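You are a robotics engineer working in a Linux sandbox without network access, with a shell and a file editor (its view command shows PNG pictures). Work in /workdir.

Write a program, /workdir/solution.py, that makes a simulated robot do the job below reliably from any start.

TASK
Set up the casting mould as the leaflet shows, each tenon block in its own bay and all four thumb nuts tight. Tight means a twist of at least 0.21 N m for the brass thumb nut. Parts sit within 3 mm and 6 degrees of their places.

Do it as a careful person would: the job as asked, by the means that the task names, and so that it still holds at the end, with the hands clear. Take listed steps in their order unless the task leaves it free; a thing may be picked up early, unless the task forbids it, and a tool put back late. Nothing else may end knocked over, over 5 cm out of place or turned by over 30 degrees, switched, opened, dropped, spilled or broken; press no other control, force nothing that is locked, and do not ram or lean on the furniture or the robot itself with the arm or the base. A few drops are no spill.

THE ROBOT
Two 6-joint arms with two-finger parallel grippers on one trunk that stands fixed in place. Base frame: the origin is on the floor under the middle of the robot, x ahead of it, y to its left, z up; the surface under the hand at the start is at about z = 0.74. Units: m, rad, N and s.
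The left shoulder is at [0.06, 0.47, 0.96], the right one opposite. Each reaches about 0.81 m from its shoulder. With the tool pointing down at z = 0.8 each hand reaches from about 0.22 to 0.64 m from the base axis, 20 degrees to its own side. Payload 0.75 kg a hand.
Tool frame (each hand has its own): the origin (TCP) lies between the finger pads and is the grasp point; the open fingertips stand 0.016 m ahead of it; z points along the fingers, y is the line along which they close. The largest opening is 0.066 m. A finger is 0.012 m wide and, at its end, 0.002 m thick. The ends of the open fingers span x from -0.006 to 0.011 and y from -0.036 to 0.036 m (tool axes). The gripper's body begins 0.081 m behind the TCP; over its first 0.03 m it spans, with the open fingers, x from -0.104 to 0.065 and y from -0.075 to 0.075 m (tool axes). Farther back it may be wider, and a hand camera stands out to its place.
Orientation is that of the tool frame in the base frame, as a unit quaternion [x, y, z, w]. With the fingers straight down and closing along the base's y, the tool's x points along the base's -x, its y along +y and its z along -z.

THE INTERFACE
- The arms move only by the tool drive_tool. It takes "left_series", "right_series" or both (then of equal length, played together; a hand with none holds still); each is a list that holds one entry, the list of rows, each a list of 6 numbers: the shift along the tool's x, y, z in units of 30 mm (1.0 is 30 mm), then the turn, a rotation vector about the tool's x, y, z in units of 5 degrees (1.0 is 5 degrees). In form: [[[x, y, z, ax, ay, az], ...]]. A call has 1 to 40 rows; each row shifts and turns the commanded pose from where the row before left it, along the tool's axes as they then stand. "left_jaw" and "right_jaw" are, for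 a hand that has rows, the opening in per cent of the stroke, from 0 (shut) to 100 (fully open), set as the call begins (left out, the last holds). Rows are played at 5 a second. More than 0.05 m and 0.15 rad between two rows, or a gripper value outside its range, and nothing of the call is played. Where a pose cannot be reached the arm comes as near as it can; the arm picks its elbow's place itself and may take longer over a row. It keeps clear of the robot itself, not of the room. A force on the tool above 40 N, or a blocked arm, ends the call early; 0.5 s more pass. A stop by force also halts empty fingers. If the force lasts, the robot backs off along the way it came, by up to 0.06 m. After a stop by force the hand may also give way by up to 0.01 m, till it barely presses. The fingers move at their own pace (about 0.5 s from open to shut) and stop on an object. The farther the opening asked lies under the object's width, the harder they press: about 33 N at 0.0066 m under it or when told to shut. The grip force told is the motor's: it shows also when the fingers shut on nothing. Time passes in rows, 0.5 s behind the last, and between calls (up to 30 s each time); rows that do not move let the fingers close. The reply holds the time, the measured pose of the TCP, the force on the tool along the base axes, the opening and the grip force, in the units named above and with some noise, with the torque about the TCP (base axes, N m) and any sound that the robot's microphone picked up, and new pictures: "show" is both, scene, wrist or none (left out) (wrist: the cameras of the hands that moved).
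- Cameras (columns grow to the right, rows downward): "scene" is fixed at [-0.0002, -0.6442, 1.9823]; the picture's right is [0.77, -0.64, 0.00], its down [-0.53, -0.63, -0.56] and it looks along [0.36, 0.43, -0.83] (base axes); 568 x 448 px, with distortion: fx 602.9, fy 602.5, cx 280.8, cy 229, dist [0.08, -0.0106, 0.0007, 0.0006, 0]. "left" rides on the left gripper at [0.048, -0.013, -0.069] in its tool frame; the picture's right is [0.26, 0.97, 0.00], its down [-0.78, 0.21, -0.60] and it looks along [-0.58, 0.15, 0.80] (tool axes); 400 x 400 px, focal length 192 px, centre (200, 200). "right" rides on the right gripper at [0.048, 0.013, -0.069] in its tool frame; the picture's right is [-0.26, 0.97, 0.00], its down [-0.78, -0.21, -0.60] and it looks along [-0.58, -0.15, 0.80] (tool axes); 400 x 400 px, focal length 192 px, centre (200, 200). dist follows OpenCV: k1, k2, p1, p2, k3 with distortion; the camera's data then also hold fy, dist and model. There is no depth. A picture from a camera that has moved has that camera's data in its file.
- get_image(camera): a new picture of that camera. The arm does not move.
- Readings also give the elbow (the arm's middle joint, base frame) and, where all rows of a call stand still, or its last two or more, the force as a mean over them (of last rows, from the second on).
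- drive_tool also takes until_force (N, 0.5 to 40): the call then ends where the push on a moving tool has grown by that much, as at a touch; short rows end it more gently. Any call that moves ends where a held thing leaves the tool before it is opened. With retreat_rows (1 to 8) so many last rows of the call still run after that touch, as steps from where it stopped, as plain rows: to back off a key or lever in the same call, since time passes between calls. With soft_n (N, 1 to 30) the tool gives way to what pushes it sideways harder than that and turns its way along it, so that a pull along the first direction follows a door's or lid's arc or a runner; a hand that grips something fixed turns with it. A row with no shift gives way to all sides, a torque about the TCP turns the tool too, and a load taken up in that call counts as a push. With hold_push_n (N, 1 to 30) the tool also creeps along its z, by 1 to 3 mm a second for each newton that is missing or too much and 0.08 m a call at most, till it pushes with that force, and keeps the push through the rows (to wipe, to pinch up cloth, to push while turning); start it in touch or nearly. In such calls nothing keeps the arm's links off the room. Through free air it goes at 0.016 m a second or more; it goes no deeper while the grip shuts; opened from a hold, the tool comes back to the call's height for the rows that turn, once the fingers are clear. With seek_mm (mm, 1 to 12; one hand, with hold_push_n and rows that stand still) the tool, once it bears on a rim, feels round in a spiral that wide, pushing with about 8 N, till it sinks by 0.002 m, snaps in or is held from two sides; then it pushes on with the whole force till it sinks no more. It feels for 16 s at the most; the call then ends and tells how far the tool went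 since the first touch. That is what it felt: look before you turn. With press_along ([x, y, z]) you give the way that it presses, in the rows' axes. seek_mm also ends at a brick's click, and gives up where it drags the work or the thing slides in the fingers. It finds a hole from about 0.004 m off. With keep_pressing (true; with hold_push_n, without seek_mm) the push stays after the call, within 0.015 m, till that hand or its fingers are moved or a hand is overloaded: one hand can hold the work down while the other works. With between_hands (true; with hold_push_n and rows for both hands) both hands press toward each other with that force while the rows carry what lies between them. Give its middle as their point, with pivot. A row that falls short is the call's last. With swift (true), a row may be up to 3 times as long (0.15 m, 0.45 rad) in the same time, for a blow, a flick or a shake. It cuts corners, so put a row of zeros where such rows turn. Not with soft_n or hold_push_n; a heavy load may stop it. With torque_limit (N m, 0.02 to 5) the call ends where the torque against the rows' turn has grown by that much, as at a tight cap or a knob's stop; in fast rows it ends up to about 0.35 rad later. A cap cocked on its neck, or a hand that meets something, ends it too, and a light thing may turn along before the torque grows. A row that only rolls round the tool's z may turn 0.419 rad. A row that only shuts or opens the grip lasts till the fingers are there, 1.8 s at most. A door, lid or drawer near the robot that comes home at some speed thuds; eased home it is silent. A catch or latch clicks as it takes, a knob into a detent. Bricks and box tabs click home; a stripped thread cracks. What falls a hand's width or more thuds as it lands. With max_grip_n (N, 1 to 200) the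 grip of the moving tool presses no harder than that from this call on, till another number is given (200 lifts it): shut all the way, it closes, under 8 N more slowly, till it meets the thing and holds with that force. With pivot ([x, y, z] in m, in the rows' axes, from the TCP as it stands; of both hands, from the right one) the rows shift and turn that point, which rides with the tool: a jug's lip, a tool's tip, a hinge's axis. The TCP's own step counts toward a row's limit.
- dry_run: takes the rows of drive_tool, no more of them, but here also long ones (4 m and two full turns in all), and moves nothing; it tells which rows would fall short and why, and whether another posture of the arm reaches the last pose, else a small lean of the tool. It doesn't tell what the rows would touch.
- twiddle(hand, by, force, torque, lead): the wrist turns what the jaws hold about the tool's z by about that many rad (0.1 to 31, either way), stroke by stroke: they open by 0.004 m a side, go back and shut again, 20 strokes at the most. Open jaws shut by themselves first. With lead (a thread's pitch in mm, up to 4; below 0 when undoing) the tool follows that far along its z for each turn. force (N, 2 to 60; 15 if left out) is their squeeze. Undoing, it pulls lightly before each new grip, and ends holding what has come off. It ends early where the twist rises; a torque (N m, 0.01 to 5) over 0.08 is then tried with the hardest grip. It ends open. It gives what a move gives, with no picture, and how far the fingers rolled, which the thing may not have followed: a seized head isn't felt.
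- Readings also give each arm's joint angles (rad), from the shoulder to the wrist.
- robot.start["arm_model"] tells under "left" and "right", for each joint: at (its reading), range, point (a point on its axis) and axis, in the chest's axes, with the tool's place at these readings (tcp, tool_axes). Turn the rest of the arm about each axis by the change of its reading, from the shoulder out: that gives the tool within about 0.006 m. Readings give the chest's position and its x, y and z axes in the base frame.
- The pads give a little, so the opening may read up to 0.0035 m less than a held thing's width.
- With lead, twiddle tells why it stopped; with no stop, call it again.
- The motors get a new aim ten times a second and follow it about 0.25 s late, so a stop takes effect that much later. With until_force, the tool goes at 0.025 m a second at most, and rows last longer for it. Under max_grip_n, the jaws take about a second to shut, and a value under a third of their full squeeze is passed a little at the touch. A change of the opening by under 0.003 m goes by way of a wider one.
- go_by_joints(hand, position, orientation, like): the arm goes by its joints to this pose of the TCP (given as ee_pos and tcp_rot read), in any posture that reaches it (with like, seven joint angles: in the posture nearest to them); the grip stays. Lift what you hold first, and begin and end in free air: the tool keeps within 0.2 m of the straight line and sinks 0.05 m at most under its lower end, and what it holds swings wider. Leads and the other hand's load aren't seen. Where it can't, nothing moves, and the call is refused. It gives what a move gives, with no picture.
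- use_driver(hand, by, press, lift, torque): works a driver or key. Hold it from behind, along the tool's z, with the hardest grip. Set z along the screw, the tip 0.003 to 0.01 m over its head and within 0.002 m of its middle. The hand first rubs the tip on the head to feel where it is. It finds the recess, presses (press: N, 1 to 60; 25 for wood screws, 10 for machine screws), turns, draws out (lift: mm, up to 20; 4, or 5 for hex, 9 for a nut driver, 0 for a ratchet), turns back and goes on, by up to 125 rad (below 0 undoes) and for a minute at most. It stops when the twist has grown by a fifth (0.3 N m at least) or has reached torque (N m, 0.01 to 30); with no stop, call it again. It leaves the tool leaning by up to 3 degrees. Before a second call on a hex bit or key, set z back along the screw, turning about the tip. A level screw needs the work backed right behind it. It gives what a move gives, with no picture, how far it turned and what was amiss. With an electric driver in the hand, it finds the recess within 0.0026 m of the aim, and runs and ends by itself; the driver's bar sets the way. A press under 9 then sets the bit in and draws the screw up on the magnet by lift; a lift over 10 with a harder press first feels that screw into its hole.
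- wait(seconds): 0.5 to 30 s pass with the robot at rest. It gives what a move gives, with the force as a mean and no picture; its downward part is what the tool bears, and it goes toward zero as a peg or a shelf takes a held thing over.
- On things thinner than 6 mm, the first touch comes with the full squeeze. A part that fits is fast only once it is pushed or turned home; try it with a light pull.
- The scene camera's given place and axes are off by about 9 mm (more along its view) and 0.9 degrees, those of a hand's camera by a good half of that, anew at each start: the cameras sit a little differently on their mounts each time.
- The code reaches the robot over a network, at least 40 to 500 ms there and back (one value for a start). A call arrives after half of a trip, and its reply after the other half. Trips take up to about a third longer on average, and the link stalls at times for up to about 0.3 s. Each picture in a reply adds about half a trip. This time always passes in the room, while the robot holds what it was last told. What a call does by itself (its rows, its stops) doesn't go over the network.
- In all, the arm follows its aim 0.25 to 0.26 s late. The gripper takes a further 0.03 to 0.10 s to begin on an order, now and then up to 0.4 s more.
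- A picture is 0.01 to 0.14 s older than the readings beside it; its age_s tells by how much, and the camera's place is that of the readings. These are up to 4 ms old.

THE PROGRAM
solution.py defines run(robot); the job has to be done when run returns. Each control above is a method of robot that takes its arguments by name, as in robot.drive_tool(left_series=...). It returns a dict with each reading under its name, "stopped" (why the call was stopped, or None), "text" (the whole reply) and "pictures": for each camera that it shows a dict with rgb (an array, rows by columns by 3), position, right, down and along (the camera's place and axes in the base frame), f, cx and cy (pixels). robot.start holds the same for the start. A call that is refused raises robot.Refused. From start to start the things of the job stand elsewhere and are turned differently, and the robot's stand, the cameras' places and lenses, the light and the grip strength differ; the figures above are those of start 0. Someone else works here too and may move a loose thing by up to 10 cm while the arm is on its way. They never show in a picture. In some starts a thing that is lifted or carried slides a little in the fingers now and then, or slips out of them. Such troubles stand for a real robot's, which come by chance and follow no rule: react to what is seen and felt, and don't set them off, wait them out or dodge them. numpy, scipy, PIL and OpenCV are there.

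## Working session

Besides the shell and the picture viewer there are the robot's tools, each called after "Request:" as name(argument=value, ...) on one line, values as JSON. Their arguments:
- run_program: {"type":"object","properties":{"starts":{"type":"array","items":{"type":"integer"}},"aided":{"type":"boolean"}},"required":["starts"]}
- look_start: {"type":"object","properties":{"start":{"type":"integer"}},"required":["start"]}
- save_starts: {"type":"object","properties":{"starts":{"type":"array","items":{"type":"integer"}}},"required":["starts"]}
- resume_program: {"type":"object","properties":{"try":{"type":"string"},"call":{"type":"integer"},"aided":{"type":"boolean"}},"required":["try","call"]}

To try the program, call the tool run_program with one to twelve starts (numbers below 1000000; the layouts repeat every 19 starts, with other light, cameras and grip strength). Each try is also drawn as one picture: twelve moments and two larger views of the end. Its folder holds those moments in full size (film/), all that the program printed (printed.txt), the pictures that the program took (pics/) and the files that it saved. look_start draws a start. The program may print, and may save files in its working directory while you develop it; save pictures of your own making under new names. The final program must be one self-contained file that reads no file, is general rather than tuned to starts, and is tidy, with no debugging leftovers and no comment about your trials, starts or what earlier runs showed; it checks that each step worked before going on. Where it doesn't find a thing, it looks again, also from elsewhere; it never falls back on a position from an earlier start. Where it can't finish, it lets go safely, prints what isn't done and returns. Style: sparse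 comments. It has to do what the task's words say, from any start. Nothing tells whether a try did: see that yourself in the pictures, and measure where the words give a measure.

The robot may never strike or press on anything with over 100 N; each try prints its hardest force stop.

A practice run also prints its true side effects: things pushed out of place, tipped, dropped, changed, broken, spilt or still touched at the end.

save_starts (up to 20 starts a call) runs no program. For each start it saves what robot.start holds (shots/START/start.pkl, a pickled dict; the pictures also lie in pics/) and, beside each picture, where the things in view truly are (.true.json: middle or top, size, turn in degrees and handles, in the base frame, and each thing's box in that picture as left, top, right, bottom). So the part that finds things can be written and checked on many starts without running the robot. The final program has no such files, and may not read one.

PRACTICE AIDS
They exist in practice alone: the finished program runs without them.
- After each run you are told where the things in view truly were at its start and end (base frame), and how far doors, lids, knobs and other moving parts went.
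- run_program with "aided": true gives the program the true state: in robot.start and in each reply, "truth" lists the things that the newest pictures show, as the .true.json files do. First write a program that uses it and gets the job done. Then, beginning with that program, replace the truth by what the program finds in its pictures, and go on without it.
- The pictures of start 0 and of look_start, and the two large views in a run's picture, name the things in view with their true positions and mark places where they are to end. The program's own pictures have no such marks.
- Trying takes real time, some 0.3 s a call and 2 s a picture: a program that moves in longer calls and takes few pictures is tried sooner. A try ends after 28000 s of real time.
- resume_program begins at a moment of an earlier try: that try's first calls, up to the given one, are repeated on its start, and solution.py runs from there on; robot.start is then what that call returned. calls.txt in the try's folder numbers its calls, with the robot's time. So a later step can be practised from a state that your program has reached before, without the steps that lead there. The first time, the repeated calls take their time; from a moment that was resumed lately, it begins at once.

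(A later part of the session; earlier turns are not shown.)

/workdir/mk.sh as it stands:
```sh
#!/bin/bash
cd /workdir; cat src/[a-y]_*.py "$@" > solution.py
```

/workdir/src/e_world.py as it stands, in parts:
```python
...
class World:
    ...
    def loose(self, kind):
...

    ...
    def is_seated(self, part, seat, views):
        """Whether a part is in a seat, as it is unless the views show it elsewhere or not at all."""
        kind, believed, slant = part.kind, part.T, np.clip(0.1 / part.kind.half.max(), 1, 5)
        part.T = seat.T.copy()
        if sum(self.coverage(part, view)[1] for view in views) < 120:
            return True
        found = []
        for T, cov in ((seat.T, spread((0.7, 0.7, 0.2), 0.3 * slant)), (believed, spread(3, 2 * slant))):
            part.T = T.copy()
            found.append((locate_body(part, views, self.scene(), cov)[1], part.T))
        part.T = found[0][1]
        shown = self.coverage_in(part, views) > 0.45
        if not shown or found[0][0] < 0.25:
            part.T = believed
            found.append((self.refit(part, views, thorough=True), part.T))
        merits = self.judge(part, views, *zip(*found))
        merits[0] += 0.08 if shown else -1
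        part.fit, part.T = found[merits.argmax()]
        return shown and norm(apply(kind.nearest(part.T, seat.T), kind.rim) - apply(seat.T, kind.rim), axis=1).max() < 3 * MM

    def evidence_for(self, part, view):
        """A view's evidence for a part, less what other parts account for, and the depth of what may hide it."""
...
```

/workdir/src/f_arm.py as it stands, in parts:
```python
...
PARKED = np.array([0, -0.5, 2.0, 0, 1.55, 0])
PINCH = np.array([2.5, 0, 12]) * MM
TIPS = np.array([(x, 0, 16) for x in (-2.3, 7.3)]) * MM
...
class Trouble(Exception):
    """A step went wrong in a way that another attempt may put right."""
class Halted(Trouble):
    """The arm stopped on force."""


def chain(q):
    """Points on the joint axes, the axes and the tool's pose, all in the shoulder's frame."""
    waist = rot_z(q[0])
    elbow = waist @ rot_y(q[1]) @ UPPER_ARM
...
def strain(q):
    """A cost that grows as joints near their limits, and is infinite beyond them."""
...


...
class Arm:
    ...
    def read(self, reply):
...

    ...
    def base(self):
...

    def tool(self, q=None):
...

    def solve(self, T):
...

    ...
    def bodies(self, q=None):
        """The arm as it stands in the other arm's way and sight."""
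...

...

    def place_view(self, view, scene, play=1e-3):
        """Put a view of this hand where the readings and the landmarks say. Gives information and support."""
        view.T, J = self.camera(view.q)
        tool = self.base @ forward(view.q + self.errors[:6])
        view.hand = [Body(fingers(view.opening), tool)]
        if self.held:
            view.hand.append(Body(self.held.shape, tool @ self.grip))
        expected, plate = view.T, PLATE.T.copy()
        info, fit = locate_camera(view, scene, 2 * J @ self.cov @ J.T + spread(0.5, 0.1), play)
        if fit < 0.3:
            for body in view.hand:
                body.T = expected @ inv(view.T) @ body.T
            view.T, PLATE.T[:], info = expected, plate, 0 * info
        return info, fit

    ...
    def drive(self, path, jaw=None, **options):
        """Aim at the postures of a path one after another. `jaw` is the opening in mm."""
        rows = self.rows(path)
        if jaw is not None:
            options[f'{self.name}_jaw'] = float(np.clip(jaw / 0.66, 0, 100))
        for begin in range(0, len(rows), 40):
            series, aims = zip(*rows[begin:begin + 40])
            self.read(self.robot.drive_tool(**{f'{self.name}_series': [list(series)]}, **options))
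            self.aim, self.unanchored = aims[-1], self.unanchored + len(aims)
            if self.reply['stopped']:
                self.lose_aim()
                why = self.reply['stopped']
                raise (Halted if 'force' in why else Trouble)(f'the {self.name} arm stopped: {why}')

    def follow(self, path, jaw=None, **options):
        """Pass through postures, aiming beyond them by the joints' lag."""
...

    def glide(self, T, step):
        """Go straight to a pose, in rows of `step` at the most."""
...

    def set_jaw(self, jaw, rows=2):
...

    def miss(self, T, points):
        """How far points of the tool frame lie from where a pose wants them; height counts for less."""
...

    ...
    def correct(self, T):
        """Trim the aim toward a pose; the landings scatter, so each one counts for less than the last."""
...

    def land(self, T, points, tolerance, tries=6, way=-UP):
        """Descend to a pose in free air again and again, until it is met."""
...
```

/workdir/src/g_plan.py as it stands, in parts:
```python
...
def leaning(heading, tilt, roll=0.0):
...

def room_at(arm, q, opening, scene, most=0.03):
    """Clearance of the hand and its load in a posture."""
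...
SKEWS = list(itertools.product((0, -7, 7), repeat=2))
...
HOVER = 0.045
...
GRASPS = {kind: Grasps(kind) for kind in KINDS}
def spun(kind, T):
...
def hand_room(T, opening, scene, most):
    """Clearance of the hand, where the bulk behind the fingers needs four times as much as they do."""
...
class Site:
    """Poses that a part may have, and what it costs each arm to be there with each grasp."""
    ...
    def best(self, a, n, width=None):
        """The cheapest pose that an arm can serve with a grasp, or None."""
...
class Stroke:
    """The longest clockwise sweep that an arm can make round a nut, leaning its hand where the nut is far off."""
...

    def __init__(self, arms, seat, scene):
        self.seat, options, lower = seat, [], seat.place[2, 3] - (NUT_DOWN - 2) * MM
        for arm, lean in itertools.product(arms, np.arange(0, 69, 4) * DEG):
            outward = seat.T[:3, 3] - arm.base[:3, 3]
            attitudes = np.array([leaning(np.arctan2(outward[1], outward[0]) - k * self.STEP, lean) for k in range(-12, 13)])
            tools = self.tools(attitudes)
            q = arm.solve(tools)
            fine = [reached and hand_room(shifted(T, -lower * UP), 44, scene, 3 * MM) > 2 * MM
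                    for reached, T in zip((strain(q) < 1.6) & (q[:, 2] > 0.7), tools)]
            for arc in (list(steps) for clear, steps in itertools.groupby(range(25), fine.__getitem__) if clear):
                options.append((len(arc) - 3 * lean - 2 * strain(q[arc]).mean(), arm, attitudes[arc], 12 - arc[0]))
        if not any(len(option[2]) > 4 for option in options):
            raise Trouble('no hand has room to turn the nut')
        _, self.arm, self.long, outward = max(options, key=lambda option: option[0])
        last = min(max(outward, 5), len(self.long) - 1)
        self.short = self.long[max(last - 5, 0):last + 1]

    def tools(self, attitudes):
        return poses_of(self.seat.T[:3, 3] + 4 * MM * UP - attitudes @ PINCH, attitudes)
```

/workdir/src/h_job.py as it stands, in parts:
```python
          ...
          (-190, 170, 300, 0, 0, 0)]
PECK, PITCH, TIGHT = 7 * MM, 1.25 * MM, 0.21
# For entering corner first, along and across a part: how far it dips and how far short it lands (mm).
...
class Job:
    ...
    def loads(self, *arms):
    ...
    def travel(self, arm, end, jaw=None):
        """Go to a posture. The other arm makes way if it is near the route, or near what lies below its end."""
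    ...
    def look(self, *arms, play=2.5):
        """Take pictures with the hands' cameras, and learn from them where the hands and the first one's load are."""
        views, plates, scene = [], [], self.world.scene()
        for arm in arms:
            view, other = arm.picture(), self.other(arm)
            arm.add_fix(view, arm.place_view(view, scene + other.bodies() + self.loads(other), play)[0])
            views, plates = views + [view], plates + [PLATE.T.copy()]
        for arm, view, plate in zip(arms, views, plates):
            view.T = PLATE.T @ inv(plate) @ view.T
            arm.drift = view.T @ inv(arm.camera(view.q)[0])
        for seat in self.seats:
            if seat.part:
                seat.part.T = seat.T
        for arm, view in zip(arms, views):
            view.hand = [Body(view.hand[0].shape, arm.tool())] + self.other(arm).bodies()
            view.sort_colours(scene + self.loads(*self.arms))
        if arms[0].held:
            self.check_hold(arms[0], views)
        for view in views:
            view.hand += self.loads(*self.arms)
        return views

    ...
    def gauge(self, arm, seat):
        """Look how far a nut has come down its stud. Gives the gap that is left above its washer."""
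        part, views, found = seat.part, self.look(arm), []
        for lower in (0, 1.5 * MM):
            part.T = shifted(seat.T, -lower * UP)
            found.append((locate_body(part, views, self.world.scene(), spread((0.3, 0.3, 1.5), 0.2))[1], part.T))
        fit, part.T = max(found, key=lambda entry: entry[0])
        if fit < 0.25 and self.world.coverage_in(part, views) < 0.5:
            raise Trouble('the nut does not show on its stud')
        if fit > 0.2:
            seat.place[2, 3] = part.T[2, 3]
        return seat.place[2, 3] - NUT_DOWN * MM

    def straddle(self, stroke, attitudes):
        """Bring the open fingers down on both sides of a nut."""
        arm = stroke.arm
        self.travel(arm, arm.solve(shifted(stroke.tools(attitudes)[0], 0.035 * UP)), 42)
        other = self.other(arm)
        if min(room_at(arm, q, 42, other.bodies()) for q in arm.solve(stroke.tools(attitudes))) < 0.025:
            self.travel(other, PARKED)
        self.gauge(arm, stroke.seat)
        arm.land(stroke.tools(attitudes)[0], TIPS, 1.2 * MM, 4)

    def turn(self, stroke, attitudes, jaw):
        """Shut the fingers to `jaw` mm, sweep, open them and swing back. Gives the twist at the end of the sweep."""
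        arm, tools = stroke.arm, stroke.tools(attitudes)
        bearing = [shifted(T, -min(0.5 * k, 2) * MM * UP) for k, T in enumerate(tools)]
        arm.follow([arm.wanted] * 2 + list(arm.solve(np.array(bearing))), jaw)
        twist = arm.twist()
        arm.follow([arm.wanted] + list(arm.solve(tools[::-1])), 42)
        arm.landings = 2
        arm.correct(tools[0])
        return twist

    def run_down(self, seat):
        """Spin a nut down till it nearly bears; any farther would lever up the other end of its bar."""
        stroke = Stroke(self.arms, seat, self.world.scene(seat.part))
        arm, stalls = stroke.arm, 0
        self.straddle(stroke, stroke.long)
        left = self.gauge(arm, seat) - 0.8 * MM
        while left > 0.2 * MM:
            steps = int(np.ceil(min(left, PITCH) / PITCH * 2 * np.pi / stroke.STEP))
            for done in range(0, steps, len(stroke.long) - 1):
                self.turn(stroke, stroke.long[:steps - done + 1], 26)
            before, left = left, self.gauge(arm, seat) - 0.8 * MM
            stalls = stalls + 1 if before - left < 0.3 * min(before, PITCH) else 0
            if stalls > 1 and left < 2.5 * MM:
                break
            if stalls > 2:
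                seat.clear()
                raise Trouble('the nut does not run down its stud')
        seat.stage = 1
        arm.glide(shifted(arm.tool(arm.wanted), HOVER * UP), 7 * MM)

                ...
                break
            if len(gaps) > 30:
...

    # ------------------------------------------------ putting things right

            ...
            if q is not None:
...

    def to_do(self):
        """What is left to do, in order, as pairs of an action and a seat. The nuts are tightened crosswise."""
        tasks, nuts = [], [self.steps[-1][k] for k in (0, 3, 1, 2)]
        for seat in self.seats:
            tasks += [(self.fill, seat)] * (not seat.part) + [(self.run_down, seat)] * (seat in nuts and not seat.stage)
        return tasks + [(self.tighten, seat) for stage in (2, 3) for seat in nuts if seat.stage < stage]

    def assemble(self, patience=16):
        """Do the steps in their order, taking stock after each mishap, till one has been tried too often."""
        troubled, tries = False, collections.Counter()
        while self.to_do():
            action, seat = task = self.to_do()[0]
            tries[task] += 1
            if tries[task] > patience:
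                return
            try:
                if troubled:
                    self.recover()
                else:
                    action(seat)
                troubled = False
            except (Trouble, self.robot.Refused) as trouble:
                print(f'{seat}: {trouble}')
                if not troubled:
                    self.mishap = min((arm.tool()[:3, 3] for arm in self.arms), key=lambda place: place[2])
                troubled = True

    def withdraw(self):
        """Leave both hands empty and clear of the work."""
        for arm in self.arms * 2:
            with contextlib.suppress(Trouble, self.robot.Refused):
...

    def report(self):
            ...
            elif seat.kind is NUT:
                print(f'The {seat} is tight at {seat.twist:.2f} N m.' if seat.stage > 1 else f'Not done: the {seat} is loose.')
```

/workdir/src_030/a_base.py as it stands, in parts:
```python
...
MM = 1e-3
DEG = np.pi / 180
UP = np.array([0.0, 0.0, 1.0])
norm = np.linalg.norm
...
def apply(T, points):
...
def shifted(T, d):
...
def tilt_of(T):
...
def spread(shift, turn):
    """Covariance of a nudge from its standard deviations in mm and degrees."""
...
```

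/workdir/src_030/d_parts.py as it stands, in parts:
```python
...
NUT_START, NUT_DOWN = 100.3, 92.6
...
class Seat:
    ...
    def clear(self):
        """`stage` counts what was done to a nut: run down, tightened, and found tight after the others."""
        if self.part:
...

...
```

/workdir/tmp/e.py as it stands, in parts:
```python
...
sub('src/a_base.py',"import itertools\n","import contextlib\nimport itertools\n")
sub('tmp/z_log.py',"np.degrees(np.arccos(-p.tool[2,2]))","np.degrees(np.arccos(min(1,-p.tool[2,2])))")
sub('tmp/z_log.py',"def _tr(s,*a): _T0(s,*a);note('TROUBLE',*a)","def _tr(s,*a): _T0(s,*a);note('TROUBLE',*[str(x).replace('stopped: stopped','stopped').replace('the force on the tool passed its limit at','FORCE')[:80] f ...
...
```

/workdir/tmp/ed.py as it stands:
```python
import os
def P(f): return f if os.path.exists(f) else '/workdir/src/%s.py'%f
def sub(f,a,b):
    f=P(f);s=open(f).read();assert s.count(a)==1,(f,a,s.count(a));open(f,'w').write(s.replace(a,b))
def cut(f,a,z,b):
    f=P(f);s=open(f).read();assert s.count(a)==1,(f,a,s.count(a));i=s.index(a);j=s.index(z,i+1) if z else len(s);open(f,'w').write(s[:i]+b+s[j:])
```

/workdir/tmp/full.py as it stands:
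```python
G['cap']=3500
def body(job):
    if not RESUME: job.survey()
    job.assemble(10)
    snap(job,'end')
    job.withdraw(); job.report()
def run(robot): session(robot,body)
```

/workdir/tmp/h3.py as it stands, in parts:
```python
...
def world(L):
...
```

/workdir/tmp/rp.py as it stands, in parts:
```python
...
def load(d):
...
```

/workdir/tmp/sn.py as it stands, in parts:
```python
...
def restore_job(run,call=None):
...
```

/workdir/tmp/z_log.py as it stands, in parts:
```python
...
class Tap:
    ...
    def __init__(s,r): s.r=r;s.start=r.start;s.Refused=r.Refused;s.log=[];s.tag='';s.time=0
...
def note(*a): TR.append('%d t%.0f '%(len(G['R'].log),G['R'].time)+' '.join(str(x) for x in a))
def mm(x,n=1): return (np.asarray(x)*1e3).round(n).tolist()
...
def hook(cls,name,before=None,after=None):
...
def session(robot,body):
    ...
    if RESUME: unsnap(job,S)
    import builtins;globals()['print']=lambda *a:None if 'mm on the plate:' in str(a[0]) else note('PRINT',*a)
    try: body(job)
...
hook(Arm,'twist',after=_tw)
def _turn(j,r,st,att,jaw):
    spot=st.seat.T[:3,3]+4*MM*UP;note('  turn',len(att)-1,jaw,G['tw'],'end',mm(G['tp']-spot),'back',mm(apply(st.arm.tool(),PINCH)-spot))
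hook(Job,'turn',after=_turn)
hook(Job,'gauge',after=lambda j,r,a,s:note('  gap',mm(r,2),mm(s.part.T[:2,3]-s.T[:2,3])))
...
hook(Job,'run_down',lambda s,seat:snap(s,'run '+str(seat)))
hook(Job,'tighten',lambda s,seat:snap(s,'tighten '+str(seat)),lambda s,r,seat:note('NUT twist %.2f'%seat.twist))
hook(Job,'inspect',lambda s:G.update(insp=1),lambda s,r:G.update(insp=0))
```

```bash
cd /workdir/tmp && cat > e1.py <<'E'
from ed import *
sub('f_arm','''    """The arm stopped on force."""
''','''    """The arm stopped on force."""


class Resisted(Trouble):
    """The twist reached the limit that was set."""
''')
sub('f_arm','''                raise (Halted if 'force' in why else Trouble)(f'the {self.name} arm stopped: {why}')''',
'''                trouble = Resisted if 'torque grew' in why else Halted if 'force' in why else Trouble
                raise trouble(f'the {self.name} arm stopped: {why}')''')
sub('f_arm','def place_view(self, view, scene, play=1e-3):','def place_view(self, view, scene, play=1e-3, fitted=()):')
sub('f_arm','spread(0.5, 0.1), play)\n        if fit < 0.3:','spread(0.5, 0.1), play, fitted)\n        if fit < (0.24 if fitted else 0.3):')
sub('h_job','''        """Take pictures with the hands' cameras, and learn from them where the hands and the first one's load are."""
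        views, plates, scene = [], [], self.world.scene()
''','''        """Take pictures with the hands' cameras, and learn from them where the hands and the first one's load are.

        Where the plate may have slid farther than usual, the parts that hide it help to find it."""
        views, plates, scene = [], [], self.world.scene()
        clamped = play > 2.5 and all(seat.part for seat in self.steps[3])
        fitted = [seat.part for seat in self.seats if clamped and seat.part and seat.kind not in BLOCKS + [WASHER]]
''')
sub('h_job','other.bodies() + self.loads(other), play)[0])','other.bodies() + self.loads(other), play, fitted)[0])')
sub('h_job','part, views, found = seat.part, self.look(arm), []','part, views, found = seat.part, self.look(arm, play=4), []')
cut('h_job','    def straddle(','    # ------------------------------------------------ putting things right','''    def straddle(self, stroke, attitudes):
        """Bring the open fingers down on both sides of a nut, and rehearse the sweep."""
        arm, other = stroke.arm, self.other(stroke.arm)
        self.travel(arm, arm.solve(shifted(stroke.tools(attitudes)[0], 0.035 * UP)), ASTRIDE)
        if min(room_at(arm, q, ASTRIDE, other.bodies()) for q in arm.solve(stroke.tools(attitudes))) < 0.025:
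            self.travel(other, PARKED)
        self.gauge(arm, stroke.seat)
        arm.land(stroke.tools(attitudes)[0], TIPS, 1.2 * MM, 4)
        stroke.idle = np.mean([self.sweep(stroke, attitudes, ASTRIDE) for _ in range(2)])

    def sweep(self, stroke, attitudes, jaw, **options):
        """Set the fingers to `jaw` mm, turn, open them and swing back. Gives the twist at the end of the turn."""
        arm, tools = stroke.arm, stroke.tools(attitudes)
        bearing = np.array([shifted(T, -min(k / 2, 1) * (stroke.veer + 1.5 * MM * UP)) for k, T in enumerate(tools)])
        arm.follow([arm.wanted] * 2 + list(arm.solve(bearing)), jaw, **options)
        twist = arm.twist()
        if jaw == ASTRIDE:
            off = apply(arm.tool(), PINCH) - apply(tools[-1], PINCH) + 1.5 * MM * UP
            stroke.veer = (stroke.veer + 0.7 * off).clip(-6 * MM, 6 * MM)
        arm.follow([arm.wanted] + list(arm.solve(tools[::-1])), ASTRIDE)
        arm.landings = 2
        arm.correct(tools[0])
        return twist

    def turn(self, stroke, attitudes, count, jaw, **options):
        """Turn a nut through the first `count` attitudes, once the fingers stand well about it. Gives its twist."""
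        arm = stroke.arm
        if arm.miss(stroke.tools(attitudes)[0], TIPS) > 3 * MM:
            self.sweep(stroke, attitudes, ASTRIDE)
        if arm.miss(stroke.tools(attitudes)[0], TIPS) > 4.5 * MM or np.abs(arm.trim).max() > 0.035:
            arm.glide(shifted(arm.tool(arm.wanted), 0.03 * UP), 7 * MM)
            self.straddle(stroke, attitudes)
        return self.sweep(stroke, attitudes[:count], jaw, **options) - stroke.idle

    def run_down(self, seat):
        """Spin a nut down till it nearly bears; any farther would lever up the other end of its bar."""
        stroke = Stroke(self.arms, seat, self.world.scene(seat.part))
        arm, stalls = stroke.arm, 0
        self.straddle(stroke, stroke.long)
        left = self.gauge(arm, seat) - 0.8 * MM
        while left > 0.2 * MM:
            steps = int(np.ceil(min(left, PITCH) / PITCH * 2 * np.pi / stroke.STEP))
            for done in range(0, steps, len(stroke.long) - 1):
                self.turn(stroke, stroke.long, steps - done + 1, 26)
            before, left = left, self.gauge(arm, seat) - 0.8 * MM
            stalls = stalls + 1 if before - left < 0.3 * min(before, PITCH) else 0
            if stalls > 1 and left < 2.5 * MM:
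                break
            if stalls > 2:
                seat.clear()
                raise Trouble('the nut does not run down its stud')
        seat.stage = 1
        arm.glide(shifted(arm.tool(arm.wanted), HOVER * UP), 7 * MM)

    def tighten(self, seat):
        """Turn a nut in short sweeps with the full grip, till its twist is ample or it goes no farther.

        A stalled nut takes the loose plate along. If a near nut comes tight all at once, its bar was still
        free to tip, and the far nut is tried again."""
        stroke = Stroke(self.arms, seat, self.world.scene(seat.part))
        arm, twists, signs, proof = stroke.arm, [], 0, 'it stalls under the full grip'
        self.straddle(stroke, stroke.short)
        gaps = [self.gauge(arm, seat)]
        while signs < 2 and (len(gaps) < 15 or np.mean(gaps[-9:-6]) - np.mean(gaps[-3:]) > 0.25 * MM):
            if len(gaps) > 36:
                raise Trouble('the nut does not get tight')
            place = seat.T[:2, 3]
            try:
                twists.append(self.turn(stroke, stroke.short, None, 0, torque_limit=TIGHT + 0.06))
            except Resisted:
                arm.set_jaw(ASTRIDE, 3)
                twists.append(TIGHT + 0.06)
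                break
            gaps.append(self.gauge(arm, seat))
            signs += int(twists[-1] > TIGHT + 0.08) + int(norm(seat.T[:2, 3] - place) > 2.5 * MM)
        seat.stage, seat.twist = 2, max(twists)
        far = self.steps[-1][self.steps[-1].index(seat) % 2]
        if far is not seat and np.mean(([0] + twists[:np.argmax(np.array(twists) >= min(seat.twist, TIGHT))])[-3:]) < 0.12:
            far.stage = min(far.stage, 1)
        arm.glide(shifted(arm.tool(arm.wanted), HOVER * UP), 7 * MM)

''')
sub('h_job',", proof = stroke.arm, [], 0, 'it stalls under the full grip'"," = stroke.arm, [], 0")
sub('h_job','PECK, PITCH, TIGHT = 7 * MM, 1.25 * MM, 0.21','PECK, PITCH, TIGHT, ASTRIDE = 7 * MM, 1.25 * MM, 0.21, 42')
cut('h_job','    def to_do(','    def withdraw(','''    def to_do(self):
        """What is left to do, in order, as pairs of an action and a seat."""
        tasks, nuts = [], self.steps[-1]
        for seat in self.seats:
            tasks += [(self.fill, seat)] * (not seat.part) + [(self.run_down, seat)] * (seat in nuts and not seat.stage)
        return tasks + [(self.tighten, seat) for seat in nuts if seat.stage < 2]

    def attempt(self, action, *seat):
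        """Gives whether an action went through."""
        try:
            action(*seat)
            return True
        except (Trouble, self.robot.Refused) as trouble:
            print(*seat, trouble, sep=': ')
            return False

    def assemble(self, patience=12):
        """Do the steps in their order, taking stock after each mishap, till one has been tried too often."""
        tries = collections.Counter()
        while self.to_do():
            task = self.to_do()[0]
            tries[task] += 1
            if tries[task] > patience:
                return
            if not self.attempt(*task):
                self.mishap = min((arm.tool()[:3, 3] for arm in self.arms), key=lambda place: place[2])
                if not any(self.attempt(self.recover) for _ in range(6)):
                    return

''')
sub('h_job','''print(f'The {seat} is tight at {seat.twist:.2f} N m.' if seat.stage > 1 else f'Not done: the {seat} is loose.')''',
'''print(f'The {seat} is tight; {seat.twist:.2f} N m were read.' if seat.stage > 1 else f'Not done: the {seat} is loose.')''')
sub('d_parts','"""`stage` counts what was done to a nut: run down, tightened, and found tight after the others."""','"""`stage` counts what was done to a nut: run down, and tightened."""')
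sub('e_world',"axis=1).max() < 3 * MM\n\n    def evidence_for","axis=1).max() < limit\n\n    def evidence_for")
sub('e_world',"        part.fit, part.T = found[merits.argmax()]\n","        part.fit, part.T = found[merits.argmax()]\n        limit = (5 if kind is NUT else 3) * MM\n")
cut('g_plan','    def __init__(self, arms, seat, scene):\n        self.seat, options','    def tools(','''    def __init__(self, arms, seat, scene):
        self.seat, self.veer, self.idle = seat, np.zeros(3), 0.0
        options = self.arcs(arms, scene, 1.6, 0.7, 2 * MM) or self.arcs(arms, scene, 2.5, 0.55, 0.5 * MM)
        if not options:
            raise Trouble('no hand has room to turn the nut')
        _, self.arm, self.long, outward = max(options, key=lambda option: option[0])
        last = min(max(outward, 5), len(self.long) - 1)
        self.short = self.long[max(last - 5, 0):last + 1]

    def arcs(self, arms, scene, most_strain, least_bend, margin):
        """The sweeps that are within reach and clear, each with its merit, its arm and where it points outward."""
        options, lower = [], self.seat.place[2, 3] - (NUT_DOWN - 2) * MM
        for arm, lean in itertools.product(arms, np.arange(0, 69, 4) * DEG):
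            outward = self.seat.T[:3, 3] - arm.base[:3, 3]
            attitudes = np.array([leaning(np.arctan2(outward[1], outward[0]) - k * self.STEP, lean) for k in range(-12, 13)])
            tools = self.tools(attitudes)
            q = arm.solve(tools)
            fine = [reached and hand_room(shifted(T, -lower * UP), 44, scene, 3 * MM) > margin
                    for reached, T in zip((strain(q) < most_strain) & (q[:, 2] > least_bend), tools)]
            for arc in (list(steps) for clear, steps in itertools.groupby(range(25), fine.__getitem__) if clear):
                if len(arc) > 4:
                    options.append((len(arc) - 3 * lean - 2 * strain(q[arc]).mean(), arm, attitudes[arc], 12 - arc[0]))
        return options

''')
sub('z_log.py',"def _turn(j,r,st,att,jaw):","def _turn(j,r,st,att,jaw,**k):")
sub('z_log.py',"hook(Job,'turn',after=_turn)","hook(Job,'sweep',after=_turn)\nhook(Job,'straddle',after=lambda j,r,st,a:note('  straddled veer',mm(st.veer),'idle %.2f'%st.idle))")
sub('z_log.py',"None if 'mm on the plate:' in str(a[0]) else note('PRINT',*a)","None if k else note('PRINT',*a)")
sub('z_log.py',"globals()['print']=lambda *a:","globals()['print']=lambda *a,**k:")
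sub('z_log.py',"lambda s,r,seat:note('NUT twist %.2f'%seat.twist))","lambda s,r,seat:note('NUT twist %.2f'%seat.twist,[x.stage for x in s.steps[-1]]))")
E
python3 e1.py && cd .. && grep -h "torque grew" -r runs/03[1-3]*/trace.txt | head -2; for s in 40 43 36; do echo "=== $s"; grep -E "SNAP|TROUBLE|plan|NOT SEATED|search|put down|HAND|EXC|Timeout" runs/030_start$s/trace.txt | tail -32 | cut -c1-170; done
```

```text
73 t2098 TROUBLE the right arm stopped in row 8 (right hand): the torque grew by the amount asked
=== 40
186 t379 plan end wall [86.0, 256.0, 23.0] tilt0 left c0.4 lean20 [-8.0, 0.0, 8.0] direct
210 t420 SNAP end wall at (0, 83) mm on the plate
210 t420 plan end wall [133.0, 256.0, 23.0] tilt0 left c0.5 lean10 [-0.0, 0.0, 15.0] direct
212 t425 plan end wall [133.0, 298.0, 28.0] tilt7 left c0.5 lean4 [0.0, -0.0, 15.0] direct
214 t428 plan end wall [134.0, 341.0, 23.0] tilt0 left c0.5 lean0 [-0.0, 0.0, 15.0] direct
239 t466 SNAP bay wall at (69, 0) mm on the plate
239 t466 plan bay wall [-98.0, 255.0, 21.0] tilt0 left c0.7 lean30 [-0.0, 0.0, 7.0] direct
263 t515 SNAP bay wall at (23, 0) mm on the plate
263 t515 plan bay wall [37.0, 255.0, 21.0] tilt0 left c0.3 lean10 [0.0, -0.0, 7.0] direct
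286 t558 SNAP bay wall at (-23, 0) mm on the plate
286 t558 plan bay wall [-53.0, 256.0, 21.0] tilt0 left c0.1 lean0 [0.0, 0.0, 7.0] direct
311 t602 SNAP bay wall at (-69, 0) mm on the plate
311 t602 plan bay wall [-8.0, 255.0, 21.0] tilt0 left c0.1 lean0 [-0.0, 0.0, 7.0] direct
333 t640 SNAP clamp bar at (0, 42) mm on the plate
333 t640 plan clamp bar [15.0, -150.0, 16.0] tilt0 left c1.5 lean40 [-15.0, 0.0, 3.0] direct
367 t696 SNAP clamp bar at (0, -42) mm on the plate
367 t696 plan clamp bar [67.0, -399.0, -6.0] tilt0 right c6.1 lean7 [60.0, -0.0, 3.0] stop
378 t720 TROUBLE the clamp bar has slipped out of the fingers
384 t734 SNAP clamp bar at (0, -42) mm on the plate
384 t734 plan clamp bar [57.0, -399.0, -6.0] tilt0 right c4.0 lean12 [60.0, -0.0, 3.0] stop
386 t744 plan clamp bar [69.0, -397.0, -6.0] tilt0 right c18.7 lean17 [1.0, 0.0, 6.0] stop
395 t763 TROUBLE the fingers did not close on the clamp bar
401 t775 SNAP clamp bar at (0, -42) mm on the plate
401 t775 plan clamp bar [69.0, -397.0, -6.0] tilt0 right c18.8 lean17 [-0.0, 0.0, 6.0] stop
411 t800 TROUBLE the fingers did not close on the clamp bar
418 t813 SNAP clamp bar at (0, -42) mm on the plate
418 t813 plan clamp bar [72.0, -394.0, -6.0] tilt0 right c19.0 lean16 [2.0, 0.0, 6.0] stop
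428 t836 TROUBLE the fingers did not close on the clamp bar
435 t849 SNAP clamp bar at (0, -42) mm on the plate
435 t849 plan clamp bar [78.0, -391.0, -6.0] tilt0 right c18.8 lean20 [-1.0, -0.0, 7.0] stop
443 t869 TROUBLE the fingers did not close on the clamp bar
449 t881 SNAP end
=== 43
437 t928 SNAP blue tenon block at (46, 47) mm on the plate
437 t928 plan blue tenon block [65.0, 47.0, 40.0] tilt94 left c3.2 lean46 [-0.0, 7.0, -7.0] stop
439 t937 search blue tenon block
460 t980  searched [([57.0, 47.0, 38.0], 95, 0.48)]
460 t980 plan blue tenon block [57.0, 47.0, 38.0] tilt95 left c6.7 lean5 [-0.0, 7.0, 0.0] stop
470 t1002 put down
479 t1023 SNAP blue tenon block at (46, 47) mm on the plate
479 t1023 plan bay wall [35.0, 6.0, 43.0] tilt8 left c0.8 lean31 [0.0, 0.0, 7.0] direct
481 t1027 plan blue tenon block [-226.0, -40.0, 4.0] tilt90 right c3.6 lean40 [-0.0, 0.0, -0.0] stop
491 t1050 put down
499 t1070 SNAP blue tenon block at (46, 47) mm on the plate
499 t1070 plan blue tenon block [-225.0, -39.0, 4.0] tilt0 left c0.6 lean0 [-0.0, 7.0, 7.0] direct
531 t1133 SNAP end wall at (0, 83) mm on the plate
531 t1133 plan end wall [-226.0, 120.0, 11.0] tilt0 left c0.3 lean0 [-8.0, -0.0, 15.0] direct
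550 t1169 TROUBLE something is in the way of the left hand
555 t1175 put down
569 t1208  NOT SEATED blue tenon block at (46, 47) mm on the plate [0.02, 0.14, 0.15][-0.38, -0.3, 0.13] [25.4, 0.3, 14.8][-26.7, 55.0, -47.3] fit0.15
569 t1208 search bay wall
574 t1222  searched [([-53.0, 255.0, 21.0], 0, 0.55), ([-8.0, 255.0, 21.0], 0, 0.6), ([-224.0, 200.0, 9.0], 0, 0.68), ([32.0, 7.0, 34.0], 88, 0.55)]
574 t1222 SNAP blue tenon block at (46, 47) mm on the plate
574 t1222 plan bay wall [32.0, 7.0, 34.0] tilt88 left c16.6 lean9 [-2.0, 2.0, 0.0] stop
576 t1231 plan blue tenon block [71.0, 48.0, 48.0] tilt59 left c4.2 lean48 [0.0, 0.0, -0.0] stop
578 t1240 search blue tenon block
594 t1280  searched [([56.0, 44.0, 38.0], 0, 0.48)]
594 t1280 plan blue tenon block [56.0, 44.0, 38.0] tilt0 left c0.1 lean10 [-0.0, 0.0, 0.0] direct
596 t1284 plan bay wall [35.0, 11.0, 27.0] tilt89 left c16.7 lean1 [-6.0, 3.0, -0.0] stop
605 t1312 TROUBLE the fingers did not close on the bay wall
613 t1329 SNAP blue tenon block at (46, 47) mm on the plate
613 t1329 plan bay wall [36.0, 10.0, 25.0] tilt88 left c16.7 lean4 [-8.0, 4.0, -0.0] stop
616 t1347 plan bay wall [32.0, 4.0, 43.0] tilt0 left c0.9 lean30 [0.0, 0.0, 7.0] direct
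626 t1370 put down
635 t1392 SNAP end
=== 36
29 t44 SNAP blue tenon block at (46, 47) mm on the plate
29 t44 plan blue tenon block [195.0, -299.0, 4.0] tilt0 right c6.9 lean40 [-0.0, -0.0, 7.0] stop
45 t87 TROUBLE the fingers did not get down round the blue tenon block
52 t103 SNAP blue tenon block at (46, 47) mm on the plate
52 t103 plan blue tenon block [196.0, -299.0, 4.0] tilt0 right c7.0 lean40 [-0.0, 0.0, 7.0] stop
67 t130 TROUBLE the fingers did not get down round the blue tenon block
74 t146 SNAP blue tenon block at (46, 47) mm on the plate
74 t146 plan blue tenon block [195.0, -299.0, 4.0] tilt0 right c7.0 lean40 [-0.0, -0.0, 7.0] stop
89 t173 TROUBLE the fingers did not get down round the blue tenon block
96 t189 SNAP blue tenon block at (46, 47) mm on the plate
96 t189 plan blue tenon block [195.0, -299.0, 4.0] tilt0 right c7.0 lean40 [-0.0, 0.0, 7.0] stop
111 t215 TROUBLE the fingers did not get down round the blue tenon block
118 t231 SNAP blue tenon block at (46, 47) mm on the plate
118 t231 plan blue tenon block [195.0, -299.0, 4.0] tilt0 right c7.0 lean40 [-0.0, 0.0, 7.0] stop
134 t259 TROUBLE the fingers did not get down round the blue tenon block
141 t275 SNAP end
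```

```bash
cd /workdir && for s in 34 35; do echo "=== $s"; grep -E "TROUBLE|plan (clamp|thumb)|NOT SEATED|search|put down|HAND|EXC|Timeout" runs/030_start$s/trace.txt | cut -c1-150 | head -48; done; grep -l "plan clamp bar \[.*, -[34][0-9][0-9]" runs/0[2-3]*/trace.txt | while read f; do echo $f $(grep "plan clamp bar \[.*, -[34][0-9][0-9]" $f | head -1 | cut -d' ' -f6-); done; cat tmp/sn.py
```

```text
=== 34
38 t74 put down
76 t146 put down
113 t213 put down
282 t511 plan clamp bar [15.0, -150.0, 16.0] tilt0 left c1.6 lean40 [-30.0, -0.0, 1.0] direct
350 t624 plan clamp bar [15.0, -206.0, 16.0] tilt0 right c3.0 lean30 [-30.0, 0.0, 1.0] stop
362 t647 put down
370 t669 plan clamp bar [-184.0, 42.0, -6.0] tilt0 left c0.4 lean10 [0.0, 0.0, 2.0] direct
441 t794 put down
539 t952 plan thumb nut [-185.0, -112.0, -4.0] tilt0 left c0.3 lean20 [0.0, 0.0, 2.0] direct
612 t1161 plan thumb nut [-136.0, 141.0, -1.0] tilt25 left c0.7 lean15 [0.0, 0.0, 2.0] direct
695 t1399 plan thumb nut [-179.0, -304.0, -4.0] tilt0 left c1.4 lean40 [0.0, -0.0, 2.0] direct
751 t1579 plan thumb nut [184.0, -277.0, -4.0] tilt0 right c19.5 lean35 [4.0, 5.0, 8.0] stop
762 t1604 TROUBLE the fingers did not get down round the thumb nut
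769 t1620 plan thumb nut [184.0, -277.0, -4.0] tilt0 right c18.6 lean32 [3.0, 5.0, 10.0] stop
786 t1654 TROUBLE the fingers did not get down round the thumb nut
793 t1669 plan thumb nut [184.0, -277.0, -4.0] tilt0 right c19.6 lean34 [2.0, 4.0, 9.0] stop
803 t1690 TROUBLE the fingers did not close on the thumb nut
810 t1703 plan thumb nut [184.0, -277.0, -5.0] tilt0 right c20.4 lean40 [2.0, 2.0, 5.0] stop
812 t1713 TROUBLE no thumb nut is found within reach
817 t1730 TROUBLE no thumb nut is found within reach
=== 35
37 t80 put down
78 t169 put down
137 t301 put down
322 t664 plan clamp bar [15.0, -205.0, 16.0] tilt0 right c2.9 lean50 [-45.0, 0.0, 1.0] direct
355 t728 plan clamp bar [-142.0, -127.0, -6.0] tilt0 right c19.0 lean16 [-0.0, -0.0, 6.0] stop
365 t763 TROUBLE the fingers did not close on the clamp bar
371 t775 plan clamp bar [-142.0, -127.0, -6.0] tilt0 right c19.3 lean16 [4.0, 0.0, 6.0] stop
382 t809 TROUBLE the fingers did not close on the clamp bar
388 t823 plan clamp bar [-136.0, -119.0, -4.0] tilt5 right c17.5 lean18 [0.0, -0.0, 5.0] stop
390 t841 plan clamp bar [-133.0, -113.0, -9.0] tilt6 right c21.6 lean20 [14.0, -0.0, 7.0] stop
399 t868 TROUBLE the fingers did not close on the clamp bar
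405 t882 plan clamp bar [-149.0, -105.0, -6.0] tilt0 right c1.9 lean10 [-45.0, 0.0, 3.0] direct
574 t1182 plan thumb nut [-151.0, 194.0, -4.0] tilt0 left c0.8 lean30 [-0.0, -0.0, 2.0] direct
675 t1462 plan thumb nut [131.0, -263.0, 8.0] tilt0 right c1.0 lean40 [0.0, -0.0, 2.0] direct
713 t1531  NOT SEATED thumb nut at (96, -42) mm on the plate [0.38, 0.54][0.41, 0.58] [2.1, 1.5, -2.4][1.3, 1.9, -0.0] fit0.54
713 t1531 plan thumb nut [102.0, -38.0, 98.0] tilt2 right c1.3 lean44 [-0.0, -0.0, 2.0] direct
743 t1578  NOT SEATED thumb nut at (96, -42) mm on the plate [0.45, 0.58][0.47, 0.61] [0.2, -1.8, -2.5][1.5, 1.9, 0.0] fit0.58
743 t1578 plan thumb nut [100.0, -41.0, 98.0] tilt2 right c1.3 lean40 [0.0, -0.0, 2.0] direct
789 t1650  NOT SEATED thumb nut at (96, -42) mm on the plate [0.45, 0.57][0.48, 0.61] [1.6, 1.0, -2.1][0.9, 2.3, -0.0] fit0.57
789 t1650 plan thumb nut [97.0, -45.0, 98.0] tilt3 right c1.0 lean39 [-0.0, -0.0, 2.0] direct
827 t1708  NOT SEATED thumb nut at (96, -42) mm on the plate [0.44, 0.59][0.47, 0.62] [1.8, 1.0, -2.0][0.6, 2.0, -0.0] fit0.59
827 t1708 plan thumb nut [95.0, -49.0, 98.0] tilt2 right c0.9 lean39 [0.0, 0.0, 2.0] direct
836 t1725 TROUBLE the right arm stopped in row 7 (right hand): FORCE 40 N (the readings are from a
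838 t1727 put down
852 t1757 plan thumb nut [129.0, -401.0, -4.0] tilt0 right c0.9 lean40 [-0.0, -0.0, 2.0] direct
889 t1821  NOT SEATED thumb nut at (96, -42) mm on the plate [0.36, 0.52][0.42, 0.59] [1.6, 1.1, -2.3][1.1, 2.1, -0.0] fit0.52
889 t1821 plan thumb nut [91.0, -55.0, 98.0] tilt2 right c0.9 lean39 [-0.0, -0.0, 2.0] direct
955 t1969 plan thumb nut [-142.0, 332.0, -4.0] tilt0 left c0.1 lean5 [-0.0, -0.0, 2.0] direct
1013 t2152 plan thumb nut [-185.0, -120.0, -4.0] tilt0 right c0.0 lean5 [-0.0, -0.0, 2.0] direct
1116 t2435 TROUBLE the nut does not show on its stud
runs/020_start4/trace.txt [120.0, -437.0, -6.0] tilt0 right c1.3 lean30 [-15.0, 0.0, 1.0] direct
runs/027_start23/trace.txt [120.0, -437.0, -6.0] tilt0 right c1.8 lean30 [-30.0, 0.0, 1.0] direct
runs/027_start25/trace.txt [146.0, -470.0, -6.0] tilt0 right c2.2 lean10 [0.0, -0.0, 1.0] stop
runs/030_start40/trace.txt [67.0, -399.0, -6.0] tilt0 right c6.1 lean7 [60.0, -0.0, 3.0] stop
runs/030_start42/trace.txt [120.0, -437.0, -6.0] tilt0 right c1.9 lean30 [-30.0, -0.0, 1.0] direct
import sys;sys.path.insert(0,'/workdir/tmp')
from rp import *
def restore_job(run,call=None):
    S=pickle.load(open(f'/workdir/runs/{run}/snaps.pkl','rb'));S=pickle.loads(S[call or max(S)])
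    class R: start={**S['start'],'pictures':S['cams']}
    job=Job(R);PLATE.T[:]=S.get('plate',np.eye(4));LEAFLET.T,ROOM.T=S['leaflet'],S['room']
    def up(d):
        p=Part(KINDS[d['kind']],d['T']);p.__dict__.update({k:v for k,v in d.items() if k!='kind'});return p
    job.world.parts=P=[up(d) for d in S['parts']]
    for s,(d,k) in zip(job.seats,S['seats']):
        if k is not None: s.place=d['place'];s.part=P[k];P[k].seat=s
    for a,d in zip(job.arms,S['arms']): a.__dict__.update(d);a.held=d['held'] and up(d['held'])
    return job
```

```bash
cd /workdir && ./mk.sh tmp/z_log.py tmp/full.py && cat tmp/rp.py && cat > tmp/hard.py <<'E'
from sn import *
import glob
runs=sorted(glob.glob('/workdir/runs/027_start*')+glob.glob('/workdir/runs/030_start*'),key=lambda r:int(r.split('start')[1])%19)
for r in runs[int(sys.argv[1])::2]:
    r=r.split('/')[-1];S=pickle.load(open(f'/workdir/runs/{r}/snaps.pkl','rb'));job=restore_job(r,min(S));out=[]
    for p in job.world.parts:
        if p.racked: continue
        sc=job.world.scene(p);best=[]
        for margin in (1.4*MM,0.6*MM):
            src=Site(job.arms,p.kind,spun(p.kind,p.T),0,sc,(9,6,4),HOVER,margin,skews=SKEWS)
            tot=src.cost.min(1)+GRASPS[p.kind].costs;c=np.inf
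            while np.isfinite(tot.min()):
                a,n=np.unravel_index(tot.argmin(),tot.shape);k=src.best(a,n);v=src.cost[a,:,n].min()+GRASPS[p.kind].costs[n]
                if k is not None and v<=tot[a,n]: c=v;break
                tot[a,n]=v if k is not None else np.inf
            best.append(round(float(c),1))
            if c<1.5: break
        if best[0]>1.5: out.append('%s%s t%.0f %s'%(p.kind.name.split()[-1],np.rint(p.T[:3,3]*1e3).astype(int).tolist(),tilt_of(p.T)/DEG,best))
    print(int(r.split('start')[1])%19,r[-2:],len(job.world.parts),*out,flush=True)
E
export OPENBLAS_NUM_THREADS=1; cd tmp; (python3 hard.py 0 > h0.txt 2>&1 &  python3 hard.py 1 > h1.txt 2>&1; wait); sort -n h0.txt h1.txt
```

```text
import sys;sys.path.insert(0,'/workdir/tmp')
from c4 import *
def load(d):
    D=pickle.load(open(f'/workdir/runs/{d}/log.pkl','rb'))
    for e in D['log']:
        for p in e[2].get('pictures',{}).values():
            if 'png' in p: p['rgb']=cv2.imdecode(p.pop('png'),1)
    return D
class Replay:
    class Refused(Exception): pass
    def __init__(s,D): s.log=D['log'];s.start=D['start'];s.i=0
    def __getattr__(s,n):
        def f(**k):
            e=s.log[s.i];s.i+=1
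            assert e[0]==n,(s.i,e[0],n)
            return e[2]
        return f
def unpack(d):
    v=Sight(dict(rgb=cv2.imdecode(d['png'],1),f=d['focus'][0],fy=d['focus'][1],cx=d['centre'][0]+.5,cy=d['centre'][1]+.5,dist=d['dist'],right=[1,0,0],down=[0,1,0],along=[0,0,1],position=[0,0,0]))
    v.T=d['T'];v.q=d['q'];v.opening=d['opening'];v.hand=[Body(fingers(d['opening']),d['hand'][0])] if d['hand'] else []
    if d.get('other') is not None:
        h=fingers(d['other'])
        for *sp,_ in HAND_BOXES: h.span(*(np.array(sp)+[-6,6]),'black',0)
        v.hand+=[Body(h,d['hand'][1]),Body(LINK,d['hand'][2]),Body(LINK,d['hand'][3])]
    return v
0 38 19 wall[196, 324, 11] t0 [inf, inf] washer[234, -273, -8] t0 [inf, 1.1] washer[259, -366, -8] t0 [3.1, 1.3]
1 20 19
1 39 18
2 21 19 block[206, -295, 4] t0 [inf, inf] bar[67, -399, -6] t0 [inf, inf]
2 40 19 block[207, -295, 4] t0 [inf, inf] bar[67, -399, -6] t0 [inf, inf]
3 22 19
3 41 19
4 23 19 nut[185, -284, -1] t39 [inf, inf]
4 42 19 nut[188, -285, -4] t0 [inf, inf]
5 24 19 wall[207, 321, 11] t0 [4.0, 4.0] wall[178, 64, 11] t0 [inf, inf] washer[229, -320, -8] t0 [inf, 2.2]
5 43 18 wall[208, 321, 10] t1 [3.7, 3.7] washer[229, -320, -8] t0 [inf, 2.2] wall[178, 64, 11] t0 [inf, inf]
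6 25 19
7 26 19 block[193, -315, 4] t0 [1.8, 1.8]
8 27 19
9 28 19 nut[214, -354, -1] t39 [1.9, 1.2]
10 29 19
11 30 19
12 31 19
13 32 19
14 33 19
15 34 19 nut[184, -277, -4] t0 [inf, inf]
16 35 18 bar[-142, -127, -6] t0 [inf, inf]
17 36 19 wall[194, 306, 11] t0 [inf, inf] block[195, -299, 4] t0 [3.3, 3.3]
18 37 19
```

```bash
cd /workdir && for r in 030_start38 027_start21 030_start40 027_start23 030_start42 027_start24 030_start43 027_start28; do echo "== $r"; grep -E -A14 "plan [a-z ]*\[(1[7-9][0-9]|2[0-9][0-9])\." runs/$r/trace.txt | grep -E "plan [a-z ]*\[(1[7-9][0-9]|2[0-9][0-9])\.|TROUBLE|taken" | cut -d' ' -f1,3- | cut -c1-120 | head -9; done
```

```text
== 030_start38
155 plan end wall [196.0, 324.0, 11.0] tilt0 left c17.0 lean13 [1.0, -0.0, 5.0] stop
167  taken [-0.7, -0.0, -0.1][-12.9, -1.0, 0.4]
473 plan washer [259.0, -366.0, -8.0] tilt0 right c3.2 lean35 [-0.0, 0.0, 3.0] direct
484  taken [-0.1, -0.2, -0.2][0.0, 0.1, -0.0]
504 plan washer [234.0, -273.0, -8.0] tilt0 right c1.6 lean40 [-0.0, 0.0, 3.0] direct
515  taken [0.4, -0.3, 1.0][-0.1, 0.6, -0.2]
781 plan thumb nut [190.0, -342.0, -4.0] tilt0 right c0.5 lean20 [0.0, -0.0, 2.0] direct
792  taken [-1.3, -0.4, 0.4][-0.1, 0.4, -0.0]
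== 027_start21
29 plan blue tenon block [206.0, -295.0, 4.0] tilt0 right c17.0 lean53 [0.0, 6.0, 15.0] stop
37  taken [-0.1, 2.1, 1.2][-7.4, 0.2, -3.3]
== 030_start40
29 plan blue tenon block [207.0, -295.0, 4.0] tilt0 right c17.4 lean44 [-0.0, 5.0, 13.0] stop
44 TROUBLE the fingers did not get down round the blue tenon block
51 plan blue tenon block [210.0, -297.0, 4.0] tilt0 right c17.4 lean43 [-0.0, 9.0, 14.0] stop
64 TROUBLE the fingers did not get down round the blue tenon block
71 plan blue tenon block [210.0, -297.0, 4.0] tilt0 right c17.4 lean46 [-0.0, 7.0, 14.0] stop
80  taken [0.0, 3.1, 1.3][-10.8, 0.3, -1.7]
== 027_start23
== 030_start42
1039 plan thumb nut [188.0, -285.0, -4.0] tilt0 right c18.7 lean38 [-4.0, 0.0, 10.0] stop
1049  taken [0.6, 0.9, 3.3][-2.9, 0.7, 2.2]
1066 TROUBLE the right arm stopped in row 5 (right hand): the held thing left the tool; the c
== 027_start24
== 030_start43
150 plan end wall [208.0, 321.0, 10.0] tilt1 left c6.4 lean31 [47.0, 0.0, 15.0] stop
161  taken [0.8, 5.5, -1.0][-7.2, 0.0, 0.7]
193 plan end wall [178.0, 64.0, 11.0] tilt0 left c17.7 lean36 [-10.0, 0.0, 22.0] stop
195 plan end wall [179.0, 63.0, 11.0] tilt0 left c17.7 lean39 [-5.0, 0.0, 22.0] stop
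197 plan end wall [179.0, 63.0, 11.0] tilt0 left c17.7 lean37 [3.0, 0.0, 22.0] stop
208  taken [1.8, 4.9, 0.6][-16.4, 5.7, 2.0]
== 027_start28
```

```bash
cd /workdir && grep -n -A22 "^def cast\|^def clearance\|^def level_under" src/b_shapes.py | head -90
```

```text
72:def cast(bodies, origin, rays):
73-    """First hit of each ray: its parameter, the material, the surface normal and the body's index."""
74-    count = len(rays)
75-    depth, material = np.full(count, np.inf), np.zeros(count, int)
76-    normal, owner = np.zeros((count, 3)), np.full(count, -1)
77-
78-    def slab(o, d, half):
79-        middle, width = -o[:, None] / d, half[:, None] / np.abs(d)
80-        return middle - width, (middle + width).min(0)
81-
82-    def keep(near, far, normals, stuff, axes):
83-        hit = np.flatnonzero((near <= far) & (near > 1e-4) & (near < depth[some]))
84-        if len(hit):
85-            ray = some[hit]
86-            depth[ray], material[ray], owner[ray], normal[ray] = near[hit], stuff, index, normals(hit) @ axes.T
87-
88-    with np.errstate(all='ignore'):
89-        for index, body in enumerate(bodies):
90-            R, shape = body.T[:3, :3], body.shape
91-            o, d = (origin - body.T[:3, 3]) @ R, R.T @ rays.T + 1e-12
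92-            enter, far = slab(o - (shape.low + shape.high) / 2, d, (shape.high - shape.low) / 2 + 1e-5)
93-            some = np.flatnonzero((enter.max(0) <= far) & (far > 0))
94-            if not len(some):
--
126:def clearance(points, bodies, most=0.03):
127-    """Least signed distance between the points and the bodies, up to `most`."""
128-    points = points.reshape(-1, 3)
129-    if not len(points) or not bodies:
130-        return most
131-    low, high, T = points.min(0), points.max(0), np.array([body.T for body in bodies])
132-    middles = np.einsum('ni,nij->nj', (low + high) / 2 - T[:, :3, 3], T[:, :3, :3])
133-    reaches = (high - low) / 2 @ np.abs(T[:, :3, :3]) + max(most, 0)
134-    near = (middles + reaches > [body.shape.low for body in bodies]) & (middles - reaches < [body.shape.high for body in bodies])
135-    for body in itertools.compress(bodies, near.all(1)):
136-        shape = body.shape
137-        local = (points - body.T[:3, 3]) @ body.T[:3, :3]
138-        local = local[((local > shape.low - max(most, 0)) & (local < shape.high + max(most, 0))).all(1)]
139-        if len(local):
140-            for centre, axes, half, _ in shape.boxes:
141-                most = min(most, outside(np.abs((local - centre) @ axes) - half).min())
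142-            for centre, radius, half, _, _ in shape.cylinders:
143-                e = local - centre
144-                most = min(most, outside(np.column_stack([np.hypot(e[:, 0], e[:, 1]) - radius,
145-                                                          np.abs(e[:, 2]) - half])).min())
146-            for planes, _ in shape.hulls:
147-                most = min(most, (local @ planes[:, :3].T + planes[:, 3]).max(1).min())
148-    return most
--
151:def level_under(point, bodies):
152-    """Height of the first surface below a point."""
153-    return point[2] - cast(bodies, point, -UP[None])[0][0]
154-
155-
```

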